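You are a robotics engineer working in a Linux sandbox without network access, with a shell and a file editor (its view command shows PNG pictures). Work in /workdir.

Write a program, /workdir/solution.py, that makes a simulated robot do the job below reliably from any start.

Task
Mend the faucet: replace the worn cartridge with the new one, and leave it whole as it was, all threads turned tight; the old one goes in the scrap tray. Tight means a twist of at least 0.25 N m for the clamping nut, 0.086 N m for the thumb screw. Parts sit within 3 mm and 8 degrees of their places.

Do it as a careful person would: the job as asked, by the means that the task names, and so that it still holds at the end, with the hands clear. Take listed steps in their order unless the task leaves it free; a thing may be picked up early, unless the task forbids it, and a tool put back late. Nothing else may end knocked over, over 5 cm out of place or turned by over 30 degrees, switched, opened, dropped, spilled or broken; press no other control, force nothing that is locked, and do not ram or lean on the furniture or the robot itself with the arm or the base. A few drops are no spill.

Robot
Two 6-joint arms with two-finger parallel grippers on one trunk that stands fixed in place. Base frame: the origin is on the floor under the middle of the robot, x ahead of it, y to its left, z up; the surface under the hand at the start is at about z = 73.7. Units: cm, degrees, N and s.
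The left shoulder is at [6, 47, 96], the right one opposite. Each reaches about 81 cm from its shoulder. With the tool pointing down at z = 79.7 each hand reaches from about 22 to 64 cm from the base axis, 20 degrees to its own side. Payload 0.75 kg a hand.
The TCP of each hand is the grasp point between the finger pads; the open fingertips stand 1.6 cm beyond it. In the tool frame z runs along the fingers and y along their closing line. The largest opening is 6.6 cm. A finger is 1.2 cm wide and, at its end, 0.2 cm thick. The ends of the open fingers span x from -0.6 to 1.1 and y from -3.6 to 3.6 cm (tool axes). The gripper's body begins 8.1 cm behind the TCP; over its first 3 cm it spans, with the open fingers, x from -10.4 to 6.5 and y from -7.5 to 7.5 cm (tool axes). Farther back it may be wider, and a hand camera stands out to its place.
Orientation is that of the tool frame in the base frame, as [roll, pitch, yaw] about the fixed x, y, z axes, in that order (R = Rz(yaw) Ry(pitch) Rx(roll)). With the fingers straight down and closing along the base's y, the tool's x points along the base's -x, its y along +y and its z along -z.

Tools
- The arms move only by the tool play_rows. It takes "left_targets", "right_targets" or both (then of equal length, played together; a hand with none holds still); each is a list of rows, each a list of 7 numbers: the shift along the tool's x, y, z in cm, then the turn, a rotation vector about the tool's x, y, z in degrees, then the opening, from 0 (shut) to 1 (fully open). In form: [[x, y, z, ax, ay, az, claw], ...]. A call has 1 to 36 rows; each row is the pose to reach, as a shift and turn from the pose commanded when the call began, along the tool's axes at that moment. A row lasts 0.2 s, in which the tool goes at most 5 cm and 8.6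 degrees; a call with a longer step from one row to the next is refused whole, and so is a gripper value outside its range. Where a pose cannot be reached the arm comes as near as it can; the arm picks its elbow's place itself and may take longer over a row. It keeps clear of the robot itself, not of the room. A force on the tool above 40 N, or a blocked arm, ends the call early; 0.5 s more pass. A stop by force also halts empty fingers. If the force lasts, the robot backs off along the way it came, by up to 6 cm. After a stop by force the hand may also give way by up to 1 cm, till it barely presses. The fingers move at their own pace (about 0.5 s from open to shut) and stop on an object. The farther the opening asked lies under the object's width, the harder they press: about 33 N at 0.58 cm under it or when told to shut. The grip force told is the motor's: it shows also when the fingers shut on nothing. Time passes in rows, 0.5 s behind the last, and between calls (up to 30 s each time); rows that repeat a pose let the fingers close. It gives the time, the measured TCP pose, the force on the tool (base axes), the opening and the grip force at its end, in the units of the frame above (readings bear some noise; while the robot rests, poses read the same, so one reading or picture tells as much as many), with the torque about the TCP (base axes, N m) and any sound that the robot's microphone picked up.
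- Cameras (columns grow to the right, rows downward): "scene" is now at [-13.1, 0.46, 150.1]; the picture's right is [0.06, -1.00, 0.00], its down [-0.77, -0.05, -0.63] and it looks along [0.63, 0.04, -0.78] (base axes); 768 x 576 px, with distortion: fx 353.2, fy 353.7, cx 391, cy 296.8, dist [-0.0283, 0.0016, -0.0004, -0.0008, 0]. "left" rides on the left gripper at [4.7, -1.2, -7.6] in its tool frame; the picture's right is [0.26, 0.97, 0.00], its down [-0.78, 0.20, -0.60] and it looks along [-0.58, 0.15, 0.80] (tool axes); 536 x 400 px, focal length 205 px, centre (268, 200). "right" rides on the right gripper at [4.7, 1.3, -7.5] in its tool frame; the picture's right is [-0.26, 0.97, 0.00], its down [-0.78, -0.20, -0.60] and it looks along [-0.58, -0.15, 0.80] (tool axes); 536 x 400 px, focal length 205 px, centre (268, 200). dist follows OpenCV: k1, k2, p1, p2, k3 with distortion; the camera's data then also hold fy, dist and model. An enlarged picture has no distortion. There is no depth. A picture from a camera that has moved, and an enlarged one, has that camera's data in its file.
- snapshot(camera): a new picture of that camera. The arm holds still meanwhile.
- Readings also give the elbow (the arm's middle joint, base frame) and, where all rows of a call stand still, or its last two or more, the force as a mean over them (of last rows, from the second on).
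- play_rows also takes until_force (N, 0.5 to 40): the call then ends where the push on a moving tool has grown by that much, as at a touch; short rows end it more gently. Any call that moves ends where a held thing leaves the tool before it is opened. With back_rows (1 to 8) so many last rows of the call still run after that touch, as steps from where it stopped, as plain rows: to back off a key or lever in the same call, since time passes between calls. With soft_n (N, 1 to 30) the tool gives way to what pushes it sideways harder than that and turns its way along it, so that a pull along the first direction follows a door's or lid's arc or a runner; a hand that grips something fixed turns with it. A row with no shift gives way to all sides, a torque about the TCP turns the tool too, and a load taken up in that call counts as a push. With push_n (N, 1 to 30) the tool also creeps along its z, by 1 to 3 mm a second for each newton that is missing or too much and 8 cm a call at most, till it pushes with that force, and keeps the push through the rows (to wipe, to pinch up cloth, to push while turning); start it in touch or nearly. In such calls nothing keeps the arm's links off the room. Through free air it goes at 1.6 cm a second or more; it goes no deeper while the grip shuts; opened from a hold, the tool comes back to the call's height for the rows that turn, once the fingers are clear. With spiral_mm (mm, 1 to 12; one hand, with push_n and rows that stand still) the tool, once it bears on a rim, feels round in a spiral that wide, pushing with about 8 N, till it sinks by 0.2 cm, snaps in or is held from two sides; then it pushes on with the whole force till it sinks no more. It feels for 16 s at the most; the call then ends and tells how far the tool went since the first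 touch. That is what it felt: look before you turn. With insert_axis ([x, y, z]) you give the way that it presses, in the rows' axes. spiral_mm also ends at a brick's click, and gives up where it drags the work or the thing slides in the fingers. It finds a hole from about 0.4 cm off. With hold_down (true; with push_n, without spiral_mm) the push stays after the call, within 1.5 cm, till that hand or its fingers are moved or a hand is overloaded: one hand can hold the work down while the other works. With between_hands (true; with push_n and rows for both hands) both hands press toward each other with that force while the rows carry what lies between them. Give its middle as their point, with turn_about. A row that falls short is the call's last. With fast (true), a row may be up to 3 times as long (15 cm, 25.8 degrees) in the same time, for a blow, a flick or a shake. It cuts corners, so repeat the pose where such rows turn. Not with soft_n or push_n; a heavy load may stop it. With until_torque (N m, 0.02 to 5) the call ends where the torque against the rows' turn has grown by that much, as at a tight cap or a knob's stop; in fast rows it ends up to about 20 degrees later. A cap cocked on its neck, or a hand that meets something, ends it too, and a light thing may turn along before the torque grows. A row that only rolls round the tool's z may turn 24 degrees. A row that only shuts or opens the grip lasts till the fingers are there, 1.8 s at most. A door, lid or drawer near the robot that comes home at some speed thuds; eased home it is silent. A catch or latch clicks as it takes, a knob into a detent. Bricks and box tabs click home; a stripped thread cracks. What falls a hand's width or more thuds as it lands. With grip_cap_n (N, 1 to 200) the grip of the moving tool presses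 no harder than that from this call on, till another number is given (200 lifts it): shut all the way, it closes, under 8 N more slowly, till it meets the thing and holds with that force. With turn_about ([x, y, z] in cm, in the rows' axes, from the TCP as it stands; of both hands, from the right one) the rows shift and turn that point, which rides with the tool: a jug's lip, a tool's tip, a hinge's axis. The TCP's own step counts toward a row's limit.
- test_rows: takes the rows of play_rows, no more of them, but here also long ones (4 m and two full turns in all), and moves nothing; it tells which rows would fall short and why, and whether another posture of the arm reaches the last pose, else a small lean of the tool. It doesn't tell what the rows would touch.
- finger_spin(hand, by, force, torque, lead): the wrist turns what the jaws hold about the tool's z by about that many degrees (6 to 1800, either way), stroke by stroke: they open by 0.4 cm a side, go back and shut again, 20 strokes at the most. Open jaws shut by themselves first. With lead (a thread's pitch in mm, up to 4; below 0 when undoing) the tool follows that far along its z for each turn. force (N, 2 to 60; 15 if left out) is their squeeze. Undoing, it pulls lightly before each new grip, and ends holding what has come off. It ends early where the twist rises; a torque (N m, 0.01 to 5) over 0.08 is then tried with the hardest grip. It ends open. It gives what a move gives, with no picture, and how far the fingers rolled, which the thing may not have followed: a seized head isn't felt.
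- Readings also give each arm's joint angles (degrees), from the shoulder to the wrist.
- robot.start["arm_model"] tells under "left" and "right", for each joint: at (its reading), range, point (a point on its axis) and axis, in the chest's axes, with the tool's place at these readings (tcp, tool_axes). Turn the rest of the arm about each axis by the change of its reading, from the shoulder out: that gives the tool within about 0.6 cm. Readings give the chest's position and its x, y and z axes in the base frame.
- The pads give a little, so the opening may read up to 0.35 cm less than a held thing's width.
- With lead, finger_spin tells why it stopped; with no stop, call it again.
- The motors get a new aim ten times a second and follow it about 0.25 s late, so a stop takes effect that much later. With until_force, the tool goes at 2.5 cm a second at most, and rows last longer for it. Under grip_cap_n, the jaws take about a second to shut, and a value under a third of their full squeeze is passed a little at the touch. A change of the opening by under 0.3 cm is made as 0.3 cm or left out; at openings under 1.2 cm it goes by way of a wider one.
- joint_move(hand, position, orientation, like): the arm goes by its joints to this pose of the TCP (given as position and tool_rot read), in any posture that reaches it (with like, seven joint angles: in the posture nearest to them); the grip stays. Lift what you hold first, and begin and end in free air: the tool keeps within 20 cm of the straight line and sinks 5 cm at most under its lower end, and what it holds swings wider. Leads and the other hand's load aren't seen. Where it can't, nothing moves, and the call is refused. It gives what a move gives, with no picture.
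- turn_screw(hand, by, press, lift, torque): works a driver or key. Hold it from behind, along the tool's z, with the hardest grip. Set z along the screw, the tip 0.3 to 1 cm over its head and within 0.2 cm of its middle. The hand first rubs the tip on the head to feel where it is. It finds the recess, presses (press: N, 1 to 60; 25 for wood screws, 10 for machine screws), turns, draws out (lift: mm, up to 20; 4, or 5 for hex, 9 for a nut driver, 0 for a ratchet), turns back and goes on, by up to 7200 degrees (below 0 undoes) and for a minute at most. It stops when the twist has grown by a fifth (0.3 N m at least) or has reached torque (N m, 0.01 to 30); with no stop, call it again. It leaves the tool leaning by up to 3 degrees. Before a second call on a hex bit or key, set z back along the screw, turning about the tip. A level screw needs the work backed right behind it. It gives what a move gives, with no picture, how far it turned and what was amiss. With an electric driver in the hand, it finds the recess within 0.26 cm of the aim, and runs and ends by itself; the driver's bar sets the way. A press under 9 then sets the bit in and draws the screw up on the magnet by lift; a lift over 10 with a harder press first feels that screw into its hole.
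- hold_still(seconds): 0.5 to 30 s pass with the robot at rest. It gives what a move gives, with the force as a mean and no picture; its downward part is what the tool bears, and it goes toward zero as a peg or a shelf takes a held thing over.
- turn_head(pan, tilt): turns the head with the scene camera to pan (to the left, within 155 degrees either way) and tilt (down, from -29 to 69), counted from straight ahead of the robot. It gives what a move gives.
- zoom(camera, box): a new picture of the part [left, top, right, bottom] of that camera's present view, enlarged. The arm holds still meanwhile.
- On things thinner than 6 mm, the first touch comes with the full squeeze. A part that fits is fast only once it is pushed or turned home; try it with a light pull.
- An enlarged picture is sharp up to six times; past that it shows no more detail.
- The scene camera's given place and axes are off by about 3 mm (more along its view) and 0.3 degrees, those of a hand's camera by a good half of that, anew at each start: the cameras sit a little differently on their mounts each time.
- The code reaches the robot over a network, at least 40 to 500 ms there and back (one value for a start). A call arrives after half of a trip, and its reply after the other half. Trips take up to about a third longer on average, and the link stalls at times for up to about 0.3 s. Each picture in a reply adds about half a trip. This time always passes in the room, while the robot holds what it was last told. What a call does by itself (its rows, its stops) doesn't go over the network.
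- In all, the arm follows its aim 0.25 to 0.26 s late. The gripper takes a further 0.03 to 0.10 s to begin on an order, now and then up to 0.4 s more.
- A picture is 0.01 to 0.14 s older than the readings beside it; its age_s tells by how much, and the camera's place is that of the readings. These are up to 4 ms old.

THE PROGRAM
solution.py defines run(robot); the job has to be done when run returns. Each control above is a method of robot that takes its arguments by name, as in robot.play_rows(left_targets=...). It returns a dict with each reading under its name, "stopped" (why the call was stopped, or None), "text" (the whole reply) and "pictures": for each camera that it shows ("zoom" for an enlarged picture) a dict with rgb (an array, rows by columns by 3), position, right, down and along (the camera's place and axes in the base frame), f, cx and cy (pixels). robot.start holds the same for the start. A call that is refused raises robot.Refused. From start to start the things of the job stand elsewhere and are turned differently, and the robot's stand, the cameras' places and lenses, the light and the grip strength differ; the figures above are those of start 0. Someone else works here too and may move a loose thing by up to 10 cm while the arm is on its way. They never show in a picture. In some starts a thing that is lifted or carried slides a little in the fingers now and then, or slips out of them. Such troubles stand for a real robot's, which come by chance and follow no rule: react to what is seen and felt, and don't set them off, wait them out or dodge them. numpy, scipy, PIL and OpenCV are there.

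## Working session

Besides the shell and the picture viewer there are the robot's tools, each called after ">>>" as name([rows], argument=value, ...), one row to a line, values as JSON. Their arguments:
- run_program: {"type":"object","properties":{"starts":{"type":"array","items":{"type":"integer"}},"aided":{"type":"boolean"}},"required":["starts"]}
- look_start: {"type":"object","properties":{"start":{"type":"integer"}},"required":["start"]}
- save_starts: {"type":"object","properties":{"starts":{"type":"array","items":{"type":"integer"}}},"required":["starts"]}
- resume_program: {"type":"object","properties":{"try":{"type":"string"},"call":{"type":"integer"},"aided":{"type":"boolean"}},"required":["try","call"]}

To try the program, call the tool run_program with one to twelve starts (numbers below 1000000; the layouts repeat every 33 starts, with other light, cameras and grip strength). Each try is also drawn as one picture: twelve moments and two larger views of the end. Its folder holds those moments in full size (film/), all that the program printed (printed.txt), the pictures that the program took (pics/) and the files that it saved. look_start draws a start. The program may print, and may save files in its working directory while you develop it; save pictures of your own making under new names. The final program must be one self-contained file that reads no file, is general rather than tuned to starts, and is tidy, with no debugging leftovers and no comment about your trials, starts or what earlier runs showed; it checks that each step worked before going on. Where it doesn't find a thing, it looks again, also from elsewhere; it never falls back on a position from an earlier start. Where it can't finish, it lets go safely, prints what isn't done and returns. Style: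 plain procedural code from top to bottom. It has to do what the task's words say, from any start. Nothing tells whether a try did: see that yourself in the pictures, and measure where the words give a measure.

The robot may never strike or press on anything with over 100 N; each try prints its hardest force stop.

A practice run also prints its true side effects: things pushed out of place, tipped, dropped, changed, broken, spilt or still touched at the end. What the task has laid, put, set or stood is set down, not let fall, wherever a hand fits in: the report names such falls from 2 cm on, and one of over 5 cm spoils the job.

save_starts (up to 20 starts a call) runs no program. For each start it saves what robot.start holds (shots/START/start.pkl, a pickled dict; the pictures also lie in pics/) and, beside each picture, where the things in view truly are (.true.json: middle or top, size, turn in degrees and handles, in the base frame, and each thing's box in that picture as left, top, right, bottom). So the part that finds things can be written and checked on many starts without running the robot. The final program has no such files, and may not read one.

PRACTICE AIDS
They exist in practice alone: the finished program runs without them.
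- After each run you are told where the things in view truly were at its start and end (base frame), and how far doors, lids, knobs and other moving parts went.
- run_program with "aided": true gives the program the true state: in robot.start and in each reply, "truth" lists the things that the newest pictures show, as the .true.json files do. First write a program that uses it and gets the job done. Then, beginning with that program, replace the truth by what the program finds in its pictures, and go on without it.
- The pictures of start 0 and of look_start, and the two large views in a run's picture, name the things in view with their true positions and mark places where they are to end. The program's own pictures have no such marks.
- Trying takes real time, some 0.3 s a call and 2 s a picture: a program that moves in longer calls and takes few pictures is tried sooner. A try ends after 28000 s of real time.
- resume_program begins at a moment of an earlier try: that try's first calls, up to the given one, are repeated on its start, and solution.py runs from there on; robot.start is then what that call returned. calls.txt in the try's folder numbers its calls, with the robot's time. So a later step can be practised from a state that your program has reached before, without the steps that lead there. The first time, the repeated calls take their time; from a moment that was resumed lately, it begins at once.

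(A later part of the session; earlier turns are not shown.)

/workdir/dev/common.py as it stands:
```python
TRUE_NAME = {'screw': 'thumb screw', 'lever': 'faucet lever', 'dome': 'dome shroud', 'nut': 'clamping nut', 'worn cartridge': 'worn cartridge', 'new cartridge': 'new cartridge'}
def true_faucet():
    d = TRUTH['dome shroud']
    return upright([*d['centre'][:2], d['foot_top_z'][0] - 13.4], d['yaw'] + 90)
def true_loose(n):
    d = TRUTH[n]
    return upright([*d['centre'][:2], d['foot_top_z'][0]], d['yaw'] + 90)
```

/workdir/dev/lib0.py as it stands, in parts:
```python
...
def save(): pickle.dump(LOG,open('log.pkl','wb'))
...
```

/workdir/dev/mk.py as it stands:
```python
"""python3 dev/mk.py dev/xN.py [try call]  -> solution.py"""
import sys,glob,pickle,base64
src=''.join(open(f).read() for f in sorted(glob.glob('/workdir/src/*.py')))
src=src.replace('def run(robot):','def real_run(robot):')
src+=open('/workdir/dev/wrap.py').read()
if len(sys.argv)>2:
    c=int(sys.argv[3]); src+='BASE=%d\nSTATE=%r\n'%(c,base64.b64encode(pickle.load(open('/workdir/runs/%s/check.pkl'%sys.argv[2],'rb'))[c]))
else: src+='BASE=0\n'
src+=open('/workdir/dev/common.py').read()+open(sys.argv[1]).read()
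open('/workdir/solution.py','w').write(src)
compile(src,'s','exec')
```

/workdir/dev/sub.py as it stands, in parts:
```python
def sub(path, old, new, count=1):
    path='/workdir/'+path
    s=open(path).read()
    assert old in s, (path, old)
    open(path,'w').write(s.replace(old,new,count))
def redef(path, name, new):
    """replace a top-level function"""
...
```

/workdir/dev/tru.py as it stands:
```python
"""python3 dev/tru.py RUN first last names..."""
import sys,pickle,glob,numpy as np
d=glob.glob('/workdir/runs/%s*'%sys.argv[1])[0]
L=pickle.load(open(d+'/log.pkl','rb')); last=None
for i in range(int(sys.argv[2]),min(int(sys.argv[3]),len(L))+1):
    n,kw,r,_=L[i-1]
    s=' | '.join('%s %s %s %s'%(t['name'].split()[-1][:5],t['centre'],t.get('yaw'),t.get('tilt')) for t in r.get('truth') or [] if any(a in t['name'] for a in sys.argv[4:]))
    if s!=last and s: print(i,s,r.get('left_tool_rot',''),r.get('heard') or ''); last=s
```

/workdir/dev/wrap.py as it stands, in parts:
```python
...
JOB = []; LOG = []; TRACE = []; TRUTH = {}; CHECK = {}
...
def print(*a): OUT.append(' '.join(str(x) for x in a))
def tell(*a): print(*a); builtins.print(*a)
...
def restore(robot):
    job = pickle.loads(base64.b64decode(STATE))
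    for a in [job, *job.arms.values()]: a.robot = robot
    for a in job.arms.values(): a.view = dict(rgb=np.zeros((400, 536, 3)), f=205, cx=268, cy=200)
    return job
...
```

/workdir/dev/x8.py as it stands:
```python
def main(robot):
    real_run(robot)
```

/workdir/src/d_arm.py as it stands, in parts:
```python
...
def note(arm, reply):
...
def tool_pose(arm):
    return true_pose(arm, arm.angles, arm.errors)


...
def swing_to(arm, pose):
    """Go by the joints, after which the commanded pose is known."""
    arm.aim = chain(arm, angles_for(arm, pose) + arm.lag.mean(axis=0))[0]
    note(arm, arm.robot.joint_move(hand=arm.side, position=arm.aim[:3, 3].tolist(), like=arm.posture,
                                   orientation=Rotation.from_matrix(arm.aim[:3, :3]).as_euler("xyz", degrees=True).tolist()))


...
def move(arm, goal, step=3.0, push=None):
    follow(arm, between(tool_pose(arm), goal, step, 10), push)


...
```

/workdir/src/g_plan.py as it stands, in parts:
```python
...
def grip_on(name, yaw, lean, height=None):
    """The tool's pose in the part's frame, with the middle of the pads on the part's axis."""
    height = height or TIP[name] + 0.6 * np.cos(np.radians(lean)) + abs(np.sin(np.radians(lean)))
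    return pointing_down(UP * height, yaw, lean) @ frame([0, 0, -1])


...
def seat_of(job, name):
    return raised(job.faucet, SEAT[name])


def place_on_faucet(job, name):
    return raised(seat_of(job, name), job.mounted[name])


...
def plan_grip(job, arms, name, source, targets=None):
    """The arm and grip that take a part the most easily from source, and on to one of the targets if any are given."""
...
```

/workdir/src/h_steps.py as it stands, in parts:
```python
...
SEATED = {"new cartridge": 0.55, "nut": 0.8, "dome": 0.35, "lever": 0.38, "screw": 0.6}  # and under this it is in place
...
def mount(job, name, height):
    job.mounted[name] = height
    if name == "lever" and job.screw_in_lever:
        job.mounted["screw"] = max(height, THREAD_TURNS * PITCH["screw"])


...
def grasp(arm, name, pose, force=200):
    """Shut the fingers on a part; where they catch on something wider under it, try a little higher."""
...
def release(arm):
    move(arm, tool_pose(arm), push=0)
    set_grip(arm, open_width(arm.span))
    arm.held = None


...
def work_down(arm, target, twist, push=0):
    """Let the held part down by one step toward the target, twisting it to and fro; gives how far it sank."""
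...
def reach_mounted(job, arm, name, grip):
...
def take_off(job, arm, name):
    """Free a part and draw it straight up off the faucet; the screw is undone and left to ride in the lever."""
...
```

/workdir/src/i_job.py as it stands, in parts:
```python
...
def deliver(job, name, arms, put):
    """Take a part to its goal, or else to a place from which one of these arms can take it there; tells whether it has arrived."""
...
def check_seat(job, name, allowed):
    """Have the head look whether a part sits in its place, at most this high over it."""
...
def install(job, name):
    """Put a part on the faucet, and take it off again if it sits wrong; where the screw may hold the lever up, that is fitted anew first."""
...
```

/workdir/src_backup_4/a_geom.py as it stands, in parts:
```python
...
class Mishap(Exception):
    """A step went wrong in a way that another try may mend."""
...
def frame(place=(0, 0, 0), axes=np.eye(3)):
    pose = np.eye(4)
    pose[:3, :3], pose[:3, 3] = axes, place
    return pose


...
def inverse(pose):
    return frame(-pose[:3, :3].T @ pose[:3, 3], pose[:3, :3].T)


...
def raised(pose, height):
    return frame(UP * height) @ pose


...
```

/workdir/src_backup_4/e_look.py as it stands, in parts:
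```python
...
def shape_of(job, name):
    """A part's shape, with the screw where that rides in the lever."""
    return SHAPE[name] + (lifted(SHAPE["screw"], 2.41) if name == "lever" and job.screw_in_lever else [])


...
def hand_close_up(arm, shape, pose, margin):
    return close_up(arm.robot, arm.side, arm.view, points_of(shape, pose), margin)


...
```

```bash
cd /workdir && sed -n 1,48p runs/043_start24/dev.txt | cut -c1-190; python3 dev/tru.py 043_start24 1 45 "thumb screw" "faucet lever" | cut -c1-100 | awk 'NR%1==0' | head -50
```

```text
[([40.0, 10.3, 94.9], 7), ([37.1, 9.7, 93.6], 5)]
== checkpoint 114 install lever
   seat lever 0.77 [0.04 0.04 0.69] [ 4.09 -4.13 -0.12] [0.24 0.27 0.48 0.25 0.23 0.24 0.23 0.51 0.44 0.24 0.44 0.46 0.75 0.52 0.44 0.44]
     true faucet lever [37.1, 9.7, 93.6] -82.0 7 [91.5, 95.8]
   sight 0.59 [-0.1  -0.07 -0.05  0.35 -0.39 -0.37] [-0.09 -0.06 -0.04  0.28 -0.32 -0.31]
[126] grasp screw t 219.7 [41.03 10.71 96.69] z [-0.1   0.08] yaw -51.3 F [-1.54, 1.33, 0.73] T [-0.25, 0.15, 0.18] w 1.75 33.2
[127] pulled 1 0.67 t 221.2 [41.06 10.71 97.36] z [-0.14  0.03] yaw -50.5 F [-2.1, 1.6, -5.1] T [-0.26, -0.08, 0.06] w 1.75 32.6
     true thumb screw [40.1, 10.5, 95.1] 97.0 3 [93.8, 96.4]
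   [128] play_rows stopped in row 5 (left hand): the held thing left the tool; the commanded pose is now the  []
Trying again: the screw slipped out of the fingers
[129] MISHAP the screw slipped out of the fingers
== checkpoint 129 install lever
   seat lever 0.77 [0.05 0.01 0.68] [ 2.76 -4.43 -0.11] [0.23 0.25 0.45 0.27 0.22 0.24 0.22 0.75 0.54 0.23 0.46 0.52 0.75 0.54 0.46 0.46]
     true faucet lever [37.1, 9.7, 93.6] -82.0 6 [91.5, 95.8]
   sight 0.67 [-0.06 -0.08 -0.04  0.14 -0.37  0.05] [-0.04 -0.05 -0.03  0.1  -0.28  0.04]
[141] grasp lever t 248.7 [41.13 10.69 94.13] z [0.2  0.09] yaw -13.9 F [0.61, -0.63, 3.92] T [0.19, 0.17, 0.01] w 3.72 31.7
[142] pulled 1 0.67 t 250.2 [41.14 10.7  94.8 ] z [0.06 0.33] yaw -13.9 F [-8.5, 7.7, -5.4] T [-0.19, -0.21, 0.01] w 3.72 31.0
     true faucet lever [37.2, 9.4, 94.6] -77.0 1 [92.9, 96.2]
   hold lever 0.63 [-0.02  0.01  1.79] change [-0.02  0.06 -0.07] [ 0.04 -1.59 -2.94]
     true faucet lever [37.2, 9.4, 95.8] -76.0 2 [94.1, 97.5]
Trying again: the lever didn't sit right
[145] MISHAP the lever didn't sit right
== checkpoint 145 install lever
   hold lever 0.61 [-0.02  0.01  1.79] change [ 0. -0. -0.] [ 0.14 -0.45 -0.17]
      down 0 0 [0.05 0.03 1.84] [0.6, 0.2, 5.5] [37.2, 9.5, 95.0]
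      down 0 0 [0.03 0.04 1.37] [0.6, -0.5, 3.5] [37.2, 9.5, 94.5]
      down 0 0 [0.01 0.05 0.75] [0.3, -0.6, 3.2] [37.1, 9.5, 93.9]
      down 0 0 [0.09 0.01 0.39] [1.2, -0.2, 4.3] [37.2, 9.5, 93.9]
      down 0 0 [ 0.1   0.03 -0.06] [0.8, -1.1, 2.9] [37.2, 9.5, 93.9]
   insert lever 0 -0.06
     true faucet lever [37.2, 9.5, 93.9] -78.0 1 [92.3, 95.5]
      down 5 0 [ 0.16  0.01 -0.32] [1.4, -0.2, 6.2] [37.1, 9.5, 93.8]
     true faucet lever [37.1, 9.7, 93.7] -82.0 5 [91.6, 95.8]
   seat lever 0.75 [0.04 0.03 0.67] [ 4.27 -4.12 -0.27] [0.22 0.22 0.44 0.25 0.23 0.22 0.21 0.62 0.4  0.23 0.44 0.44 0.73 0.51 0.43 0.38]
     true faucet lever [37.1, 9.8, 93.6] -82.0 6 [91.5, 95.7]
   sight 0.67 [-0.06 -0.04 -0.05 -0.01 -0.19  0.02] [-0.05 -0.03 -0.05 -0.01 -0.15  0.02]
[168] grasp lever t 295.6 [41.02 10.73 94.2 ] z [-0.05  0.02] yaw -13.9 F [0.94, -1.49, 4.21] T [0.17, 0.13, -0.01] w 3.72 33.2
[169] pulled 1 0.56 t 297.2 [41.   10.75 94.77] z [-0.22  0.17] yaw -13.9 F [1.5, -1.3, -3.4] T [0.15, -0.01, 0.01] w 3.72 32.7
     true faucet lever [37.1, 9.5, 94.4] -77.0 2 [92.6, 96.2]
   hold lever 0.63 [-0.17  0.02  1.87] change [-0.05  0.08 -0.08] [ 0.02 -2.38 -2.51]
     true faucet lever [37.1, 9.5, 95.9] -76.0 2 [94.2, 97.7]
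Trying again: the lever didn't sit right
[172] MISHAP the lever didn't sit right
== checkpoint 172 install lever
   hold lever 0.61 [-0.14  0.    1.84] change [ 0.03 -0.02 -0.03] [ 0.29 -0.05  0.08]
      down 0 0 [-0.    0.07  1.71] [0.3, -0.4, 2.2] [37.1, 9.5, 94.8]
      down 0 0 [0.03 0.03 1.04] [1.6, 0.4, 4.1] [37.1, 9.5, 94.1]
      down 0 0 [0.05 0.04 0.54] [0.4, -1.5, 3.6] [37.2, 9.5, 93.9]
1 lever [37.1, 9.7, 93.5] -82.0 5 | screw [40.0, 10.3, 94.9] 103.0 6 [-178.5, 2.0, 162.9] 
2 lever [37.1, 9.7, 93.5] -82.0 6 | screw [40.0, 10.3, 94.9] 103.0 7 [-178.5, 2.1, 162.9] 
3 lever [37.1, 9.7, 93.6] -82.0 5 | screw [40.0, 10.3, 94.9] 104.0 7 [-178.5, 2.1, 162.9] 
4 lever [37.1, 9.7, 93.7] -82.0 5 | screw [39.9, 10.4, 94.9] 103.0 6 [-178.5, 4.1, 177.9] 
5 lever [37.1, 9.7, 93.6] -81.0 6 | screw [39.9, 10.4, 94.9] 104.0 6 [-178.5, 4.1, 177.9] 
6 lever [37.1, 9.7, 93.6] -82.0 6 | screw [39.9, 10.4, 94.9] 104.0 6  
7 lever [37.1, 9.7, 93.6] -82.0 7 | screw [39.9, 10.3, 94.9] 103.0 7  
9 lever [37.1, 9.7, 93.6] -82.0 7 | screw [39.9, 10.3, 94.9] 104.0 7 [-178.5, 4.1, 177.9] 
10 lever [37.1, 9.7, 93.6] -82.0 7 | screw [39.9, 10.3, 94.9] 103.0 7 [-178.9, 2.6, 126.1] 
11 lever [37.1, 9.7, 93.6] -82.0 6 | screw [39.9, 10.4, 94.9] 104.0 6  
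12 lever [37.1, 9.7, 93.6] -82.0 6 | screw [39.9, 10.4, 94.9] 103.0 5 [-179.0, 2.6, 126.1] 
13 lever [37.1, 9.7, 93.6] -82.0 7 | screw [39.9, 10.3, 94.9] 103.0 7 [-178.7, 2.9, 126.6] 
14 lever [37.1, 9.7, 93.6] -82.0 6 | screw [39.9, 10.4, 94.9] 103.0 7 [-178.8, 2.9, 126.4] 
15 lever [37.1, 10.2, 93.8] -89.0 1 | screw [40.1, 10.5, 94.9] 96.0 3 [-178.8, 2.8, 127.0] 
16 lever [37.1, 10.1, 93.9] -88.0 0 | screw [40.1, 10.5, 95.1] 97.0 3 [-178.7, 2.8, 127.7] 
17 lever [37.1, 9.7, 93.5] -82.0 6 | screw [40.0, 10.3, 94.9] 103.0 7 [-178.7, 2.6, 127.8] 
18 lever [37.1, 9.7, 93.6] -82.0 6 | screw [40.0, 10.3, 94.9] 103.0 7 [-178.7, 2.6, 127.8] 
19 lever [37.1, 9.7, 93.6] -82.0 7 | screw [40.0, 10.3, 94.9] 103.0 7 [-178.7, 2.5, 127.8] 
20 lever [37.1, 9.7, 93.6] -82.0 6 | screw [39.9, 10.4, 94.9] 103.0 7 [-178.9, 3.1, 177.5] 
21 lever [37.1, 9.7, 93.7] -81.0 6 | screw [39.9, 10.4, 94.9] 104.0 6 [-178.9, 3.1, 177.5] 
22 lever [37.1, 9.7, 93.6] -82.0 6 | screw [39.9, 10.4, 94.9] 103.0 7  
24 lever [37.1, 9.7, 93.6] -82.0 6 | screw [39.9, 10.4, 94.9] 103.0 6  
25 lever [37.1, 9.7, 93.7] -82.0 5 | screw [40.0, 10.4, 94.9] 103.0 5 [-178.9, 3.1, 177.5] 
26 lever [37.1, 9.7, 93.7] -82.0 6 | screw [39.9, 10.4, 94.9] 103.0 6 [-177.2, 1.7, 164.3] 
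27 lever [37.1, 9.7, 93.7] -82.0 7 | screw [39.9, 10.3, 94.9] 103.0 7  
28 lever [37.1, 9.7, 93.6] -82.0 7 | screw [39.9, 10.3, 94.9] 103.0 7 [-177.3, 1.6, 164.3] 
29 lever [37.1, 9.7, 93.6] -81.0 6 | screw [39.9, 10.3, 94.9] 104.0 8 [-177.2, 1.7, 164.3] 
30 lever [37.1, 9.5, 93.9] -77.0 1 | screw [40.0, 10.5, 94.9] 108.0 2 [-177.5, 1.8, 164.5] 
31 lever [37.2, 9.4, 94.6] -77.0 1 | screw [40.0, 10.5, 95.6] 108.0 1 [-177.7, 1.6, 164.4] 
32 lever [37.2, 9.4, 95.4] -76.0 1 | screw [40.0, 10.5, 96.4] 109.0 1 [-177.9, 1.4, 164.4] 
33 lever [37.1, 9.4, 95.8] -76.0 1 | screw [40.0, 10.5, 96.8] 109.0 2 [-177.8, 1.1, 164.4] 
34 lever [37.2, 9.4, 95.8] -76.0 2 | screw [40.0, 10.4, 96.9] 109.0 2  
35 lever [37.1, 9.5, 95.9] -78.0 1 | screw [40.0, 10.4, 97.0] 107.0 1 [-177.8, 0.2, 161.8] 
36 lever [37.1, 9.5, 95.9] -78.0 1 | screw [40.0, 10.4, 96.9] 107.0 1  
37 lever [37.1, 9.5, 95.5] -78.0 1 | screw [40.0, 10.4, 96.5] 106.0 1 [-177.7, -0.3, 161.3] 
38 lever [37.2, 9.5, 95.0] -78.0 1 | screw [40.0, 10.4, 96.0] 107.0 2 [-177.7, -0.3, 161.3] 
39 lever [37.2, 9.5, 94.5] -78.0 1 | screw [40.1, 10.4, 95.5] 107.0 1 [-177.8, -0.3, 161.4] 
40 lever [37.1, 9.5, 93.9] -78.0 1 | screw [40.0, 10.5, 94.9] 107.0 1 [-177.8, -0.2, 161.4] 
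41 lever [37.2, 9.5, 93.9] -78.0 0 | screw [40.1, 10.4, 94.9] 107.0 1 [-177.6, -0.1, 161.3] 
42 lever [37.2, 9.5, 93.9] -78.0 1 | screw [40.1, 10.5, 94.9] 107.0 1 [-177.9, 0.1, 161.5] 
43 lever [37.1, 9.5, 93.8] -79.0 5 | screw [39.9, 10.4, 95.0] 106.0 5 [-177.6, 0.3, 160.8] 
44 lever [37.1, 9.5, 93.8] -79.0 5 | screw [39.9, 10.3, 95.0] 106.0 6 [-177.6, 0.3, 160.6] 
45 lever [37.1, 9.7, 93.7] -82.0 5 | screw [39.9, 10.4, 94.9] 103.0 5 [-177.6, 0.3, 160.6] 
```

View /workdir/runs/043_start24/film.png

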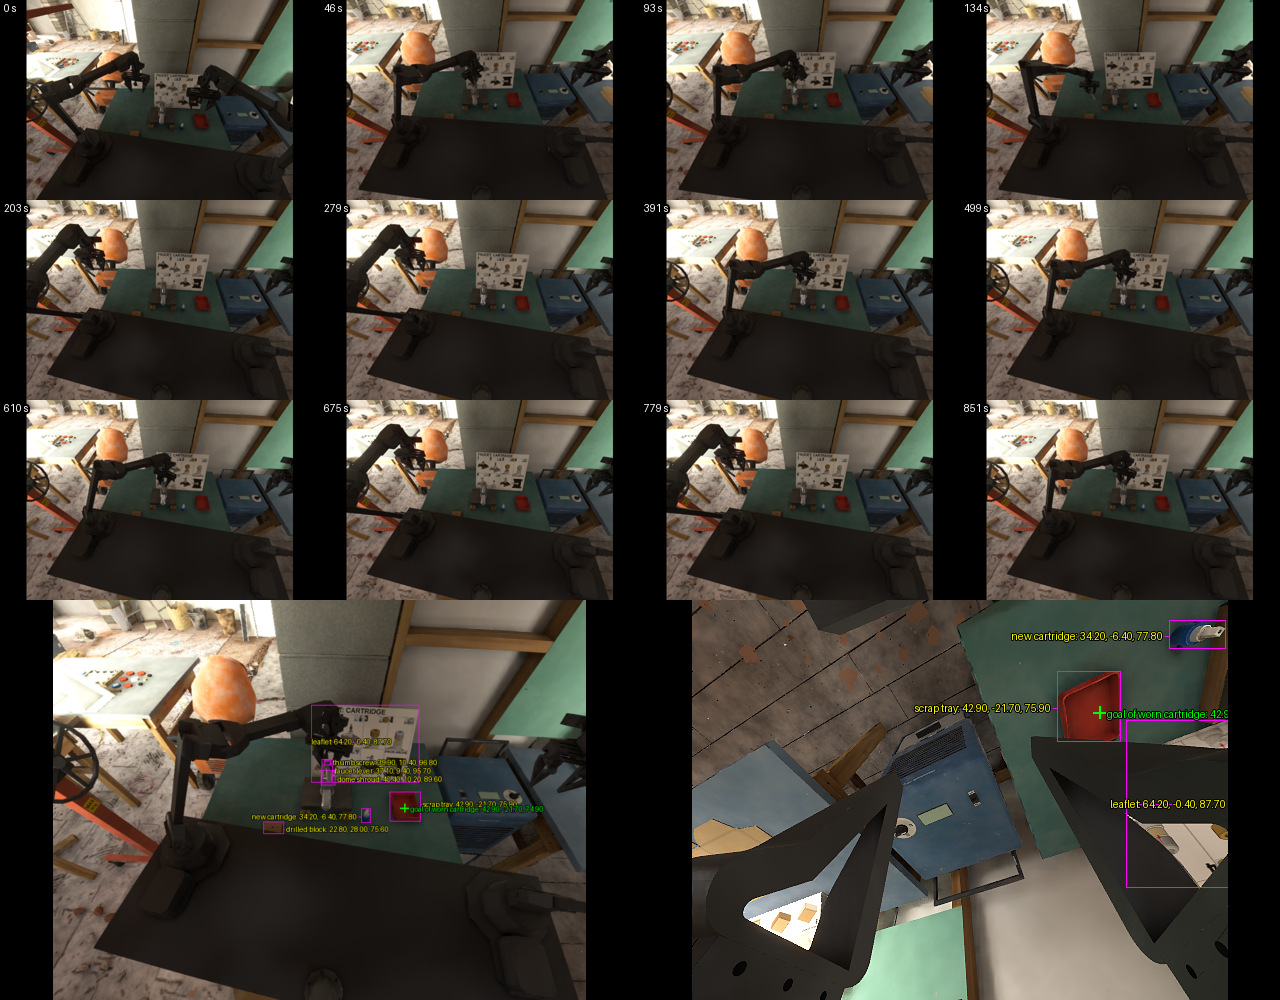

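```bash
cd /workdir && cat > dev/x20.py <<'EOF'
def main(robot):
    job = restore(robot); JOB[:] = [job]
    robot.hold_still(seconds=0.5)
    for arm in job.arms.values(): note(arm, robot.last); swing_to(arm, tool_pose(arm))
    arm = job.worker
    def st(tag):
        tell(tag, [(TRUTH[n]['centre'], TRUTH[n]['yaw'], TRUTH[n]['tilt']) for n in ('thumb screw', 'faucet lever')], np.round(robot.last['left_force']), arm.width)
    mount(job, 'lever', 0.68)
    place = place_on_faucet(job, 'screw')
    grip = grip_on('screw', -110, 0)
    reach_mounted(job, arm, 'screw', grip); grasp(arm, 'screw', place); st('grasped')
    for d in (0.5, 1, 1.5, 2, 0):
        move(arm, frame(np.array([0.95, -0.3, 0]) * d) @ place @ grip, 0.3, push=0); st('side %s' % d)
        robot.hold_still(seconds=3); st('  wait')
    release(arm); st('released'); move(arm, raised(tool_pose(arm), 3), 1.0)
    place = place_on_faucet(job, 'lever'); plan = plan_grip(job, [arm], 'lever', place)
    reach_mounted(job, arm, 'lever', plan[1]); grasp(arm, 'lever', place); st('lever')
    for push in (5, 10, 20, 28):
        work_down(arm, seat_of(job, 'lever'), 5, push); st('push %s' % push)
        robot.hold_still(seconds=3); st('  wait')
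    release(arm); st('released')
EOF
python3 dev/mk.py dev/x20.py 042_start24 111
```

```text
(no output)
```

>>> resume_program(try="042_start24", call=111, aided=true)

```text
start 24: the program ran to its end; ended at 214 s after 14 calls; force stops 0; side effects: none; picture: runs/044_start24/film.png
truly, at the start (base frame, cm): new cartridge middle [34.2, -6.4, 77.8], turned 149.0 degrees; faucet lever middle [37.1, 9.8, 93.2], turned -82.0 degrees; dome shroud middle [40.4, 10.2, 89.6], turned -82.0 degrees; thumb screw middle [40.4, 10.2, 94.2], turned -82.0 degrees; scrap top [42.9, -21.7, 74.9], turned 8.0 degrees; drilled block middle [22.8, 28.0, 75.6], turned -82.0 degrees; scrap tray middle [42.9, -21.7, 75.9], turned 8.0 degrees
truly, at the end (base frame, cm): new cartridge middle [34.2, -6.4, 77.8], turned 149.0 degrees; faucet lever middle [37.0, 9.8, 93.7], turned -83.0 degrees; dome shroud middle [40.4, 10.2, 89.6], turned -82.0 degrees; thumb screw middle [39.9, 10.6, 94.9], turned 103.0 degrees; scrap top [42.9, -21.7, 74.9], turned 8.0 degrees; leaflet middle [64.2, -0.4, 87.7], turned -84.0 degrees; drilled block middle [22.8, 28.0, 75.6], turned -82.0 degrees; scrap tray middle [42.9, -21.7, 75.9], turned 8.0 degrees
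grasped [([40.2, 10.5, 94.9], 111.0, 3), ([37.1, 10.1, 94.0], -86.0, 3)] [-2.  0.  9.] 1.78
side 0.5 [([40.2, 10.3, 94.9], 112.0, 6), ([37.2, 9.7, 93.8], -82.0, 6)] [-11.   8.  -0.] 1.75
  wait [([40.2, 10.7, 94.9], 103.0, 8), ([37.2, 9.9, 94.2], -81.0, 8)] [-2. -0.  2.] 1.75
Traceback (most recent call last):
  File "solution.py", line 1695, in run
    try: main(Logged(robot))
         ~~~~^^^^^^^^^^^^^^^
  File "solution.py", line 1722, in main
    move(arm, frame(np.array([0.95, -0.3, 0]) * d) @ place @ grip, 0.3, push=0); st('side %s' % d)
    ~~~~^^^^^^^^^^^^^^^^^^^^^^^^^^^^^^^^^^^^^^^^^^^^^^^^^^^^^^^^^^^^^^^^^^^^^^^
  File "solution.py", line 494, in move
    follow(arm, between(tool_pose(arm), goal, step, 10), push)
    ~~~~~~^^^^^^^^^^^^^^^^^^^^^^^^^^^^^^^^^^^^^^^^^^^^^^^^^^^^
  File "solution.py", line 483, in follow
    done = play(arm, aims + aims[-1:])
  File "solution.py", line 463, in play
    raise Mishap(f"the {arm.held} slipped out of the fingers")
<run_path>.Mishap: the screw slipped out of the fingers

calls 14 pictures 1 real 46 s
```

```bash
cd /workdir && cat > dev/x20.py <<'EOF'
def main(robot):
    job = restore(robot); JOB[:] = [job]
    robot.hold_still(seconds=0.5)
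    for arm in job.arms.values(): note(arm, robot.last); swing_to(arm, tool_pose(arm))
    arm = job.worker
    def st(tag):
        tell(tag, [(TRUTH[n]['centre'], TRUTH[n]['yaw'], TRUTH[n]['tilt']) for n in ('thumb screw', 'faucet lever')], np.round(robot.last['left_force']), arm.width)
    mount(job, 'lever', 0.68)
    place = place_on_faucet(job, 'lever'); plan = plan_grip(job, [arm], 'lever', place)
    reach_mounted(job, arm, 'lever', plan[1]); grasp(arm, 'lever', place); st('lever')
    hand_close_up(arm, shape_of(job, 'lever'), inverse(arm.camera) @ arm.hold, 5)
    for push in (5, 10, 20, 28):
        work_down(arm, seat_of(job, 'lever'), 5, push); st('push %s' % push)
        robot.hold_still(seconds=3); st('  wait')
    release(arm); st('released')
EOF
python3 dev/mk.py dev/x20.py 042_start24 111; ls runs/044_start24/pics runs/043_start24/pics | head
```

```text
runs/043_start24/pics:
145_scene.json
145_scene.png
146_zoom.json
146_zoom.png
147_zoom.json
147_zoom.png
150_left.json
150_left.png
163_scene.json
```

>>> resume_program(try="042_start24", call=111, aided=true)

```text
start 24: the program ran to its end; ended at 237 s after 21 calls; force stops 1, the hardest at 40 N; side effects: none; picture: runs/045_start24/film.png
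truly, at the start (base frame, cm): new cartridge middle [34.2, -6.4, 77.8], turned 149.0 degrees; faucet lever middle [37.1, 9.8, 93.2], turned -82.0 degrees; dome shroud middle [40.4, 10.2, 89.6], turned -82.0 degrees; thumb screw middle [40.4, 10.2, 94.2], turned -82.0 degrees; scrap top [42.9, -21.7, 74.9], turned 8.0 degrees; drilled block middle [22.8, 28.0, 75.6], turned -82.0 degrees; scrap tray middle [42.9, -21.7, 75.9], turned 8.0 degrees
truly, at the end (base frame, cm): new cartridge middle [34.2, -6.4, 77.8], turned 149.0 degrees; faucet lever middle [37.1, 9.7, 93.6], turned -82.0 degrees; dome shroud middle [40.4, 10.2, 89.6], turned -81.0 degrees; thumb screw middle [39.9, 10.3, 94.9], turned 103.0 degrees; scrap top [42.9, -21.7, 74.9], turned 8.0 degrees; leaflet middle [64.2, -0.4, 87.7], turned -84.0 degrees; drilled block middle [22.8, 28.0, 75.6], turned -82.0 degrees; scrap tray middle [42.9, -21.7, 75.9], turned 8.0 degrees
lever [([40.0, 10.5, 94.9], 109.0, 0), ([37.2, 9.5, 93.9], -76.0, 1)] [ 1. -1.  3.] 3.72
push 5 [([40.0, 10.5, 94.9], 109.0, 1), ([37.2, 9.4, 93.8], -76.0, 0)] [ 3. -4.  8.] 3.72
  wait [([40.1, 10.5, 94.9], 109.0, 1), ([37.2, 9.4, 94.0], -76.0, 1)] [ 1. -2.  6.] 3.72
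push 10 [([40.1, 10.5, 94.9], 109.0, 1), ([37.2, 9.5, 94.0], -76.0, 2)] [-4.  5. 21.] 3.62
  wait [([40.0, 10.5, 94.9], 109.0, 1), ([37.2, 9.5, 94.0], -76.0, 2)] [-5.  5. 21.] 3.62
push 20 [([40.0, 10.5, 94.9], 110.0, 1), ([37.2, 9.4, 94.0], -75.0, 2)] [-3.  4. -0.] 3.62
  wait [([40.0, 10.5, 94.9], 110.0, 1), ([37.2, 9.4, 94.0], -75.0, 2)] [-4.  4.  1.] 3.62
push 28 [([40.1, 10.5, 94.9], 109.0, 1), ([37.2, 9.5, 94.0], -76.0, 2)] [-7.  7. 34.] 3.62
  wait [([40.1, 10.5, 94.9], 109.0, 1), ([37.2, 9.5, 94.0], -76.0, 2)] [-8.  7. 35.] 3.62
released [([39.9, 10.4, 94.9], 103.0, 7), ([37.1, 9.7, 93.6], -82.0, 6)] [ 5. -5. -0.] 6.02
calls 21 pictures 2 real 124 s
```

```bash
cd /workdir && ls runs/045_start24/pics; python3 -c "
from PIL import Image
import glob
fs=sorted(glob.glob('runs/045_start24/pics/*zoom.png'))[:1]+['runs/043_start24/pics/147_zoom.png']
ims=[Image.open(f).convert('RGB') for f in fs]; print([i.size for i in ims])
W=Image.new('RGB',(sum(i.width for i in ims),max(i.height for i in ims)));x=0
for i in ims: W.paste(i,(x,0)); x+=i.width
W.save('tmp/a.png')"
```

```text
145_left.json
145_left.png
150_zoom.json
150_zoom.png
[(536, 400), (768, 576)]
```

View /workdir/tmp/a.png

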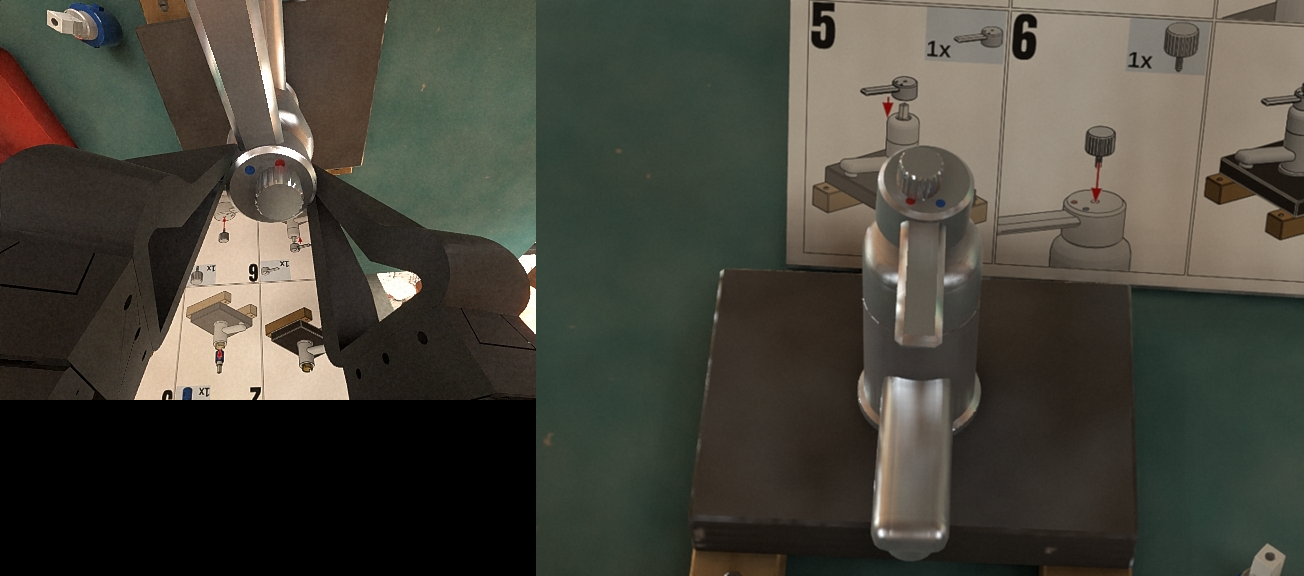

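```bash
cd /workdir && cat > dev/ed16.py <<'EOF'
exec(open('/workdir/dev/sub.py').read())
redef('src/i_job.py','install','''def install(job, name):
    if name not in job.mounted and not deliver(job, name, [job.worker], put_on):
        return False
    if not check_seat(job, name, SEATED[name]):
        take_off(job, job.worker, name)
        raise Mishap(f"the {name} didn't sit right")
    return True
''')
EOF
python3 dev/ed16.py && python3 dev/mk.py dev/x8.py
```

```text
(no output)
```

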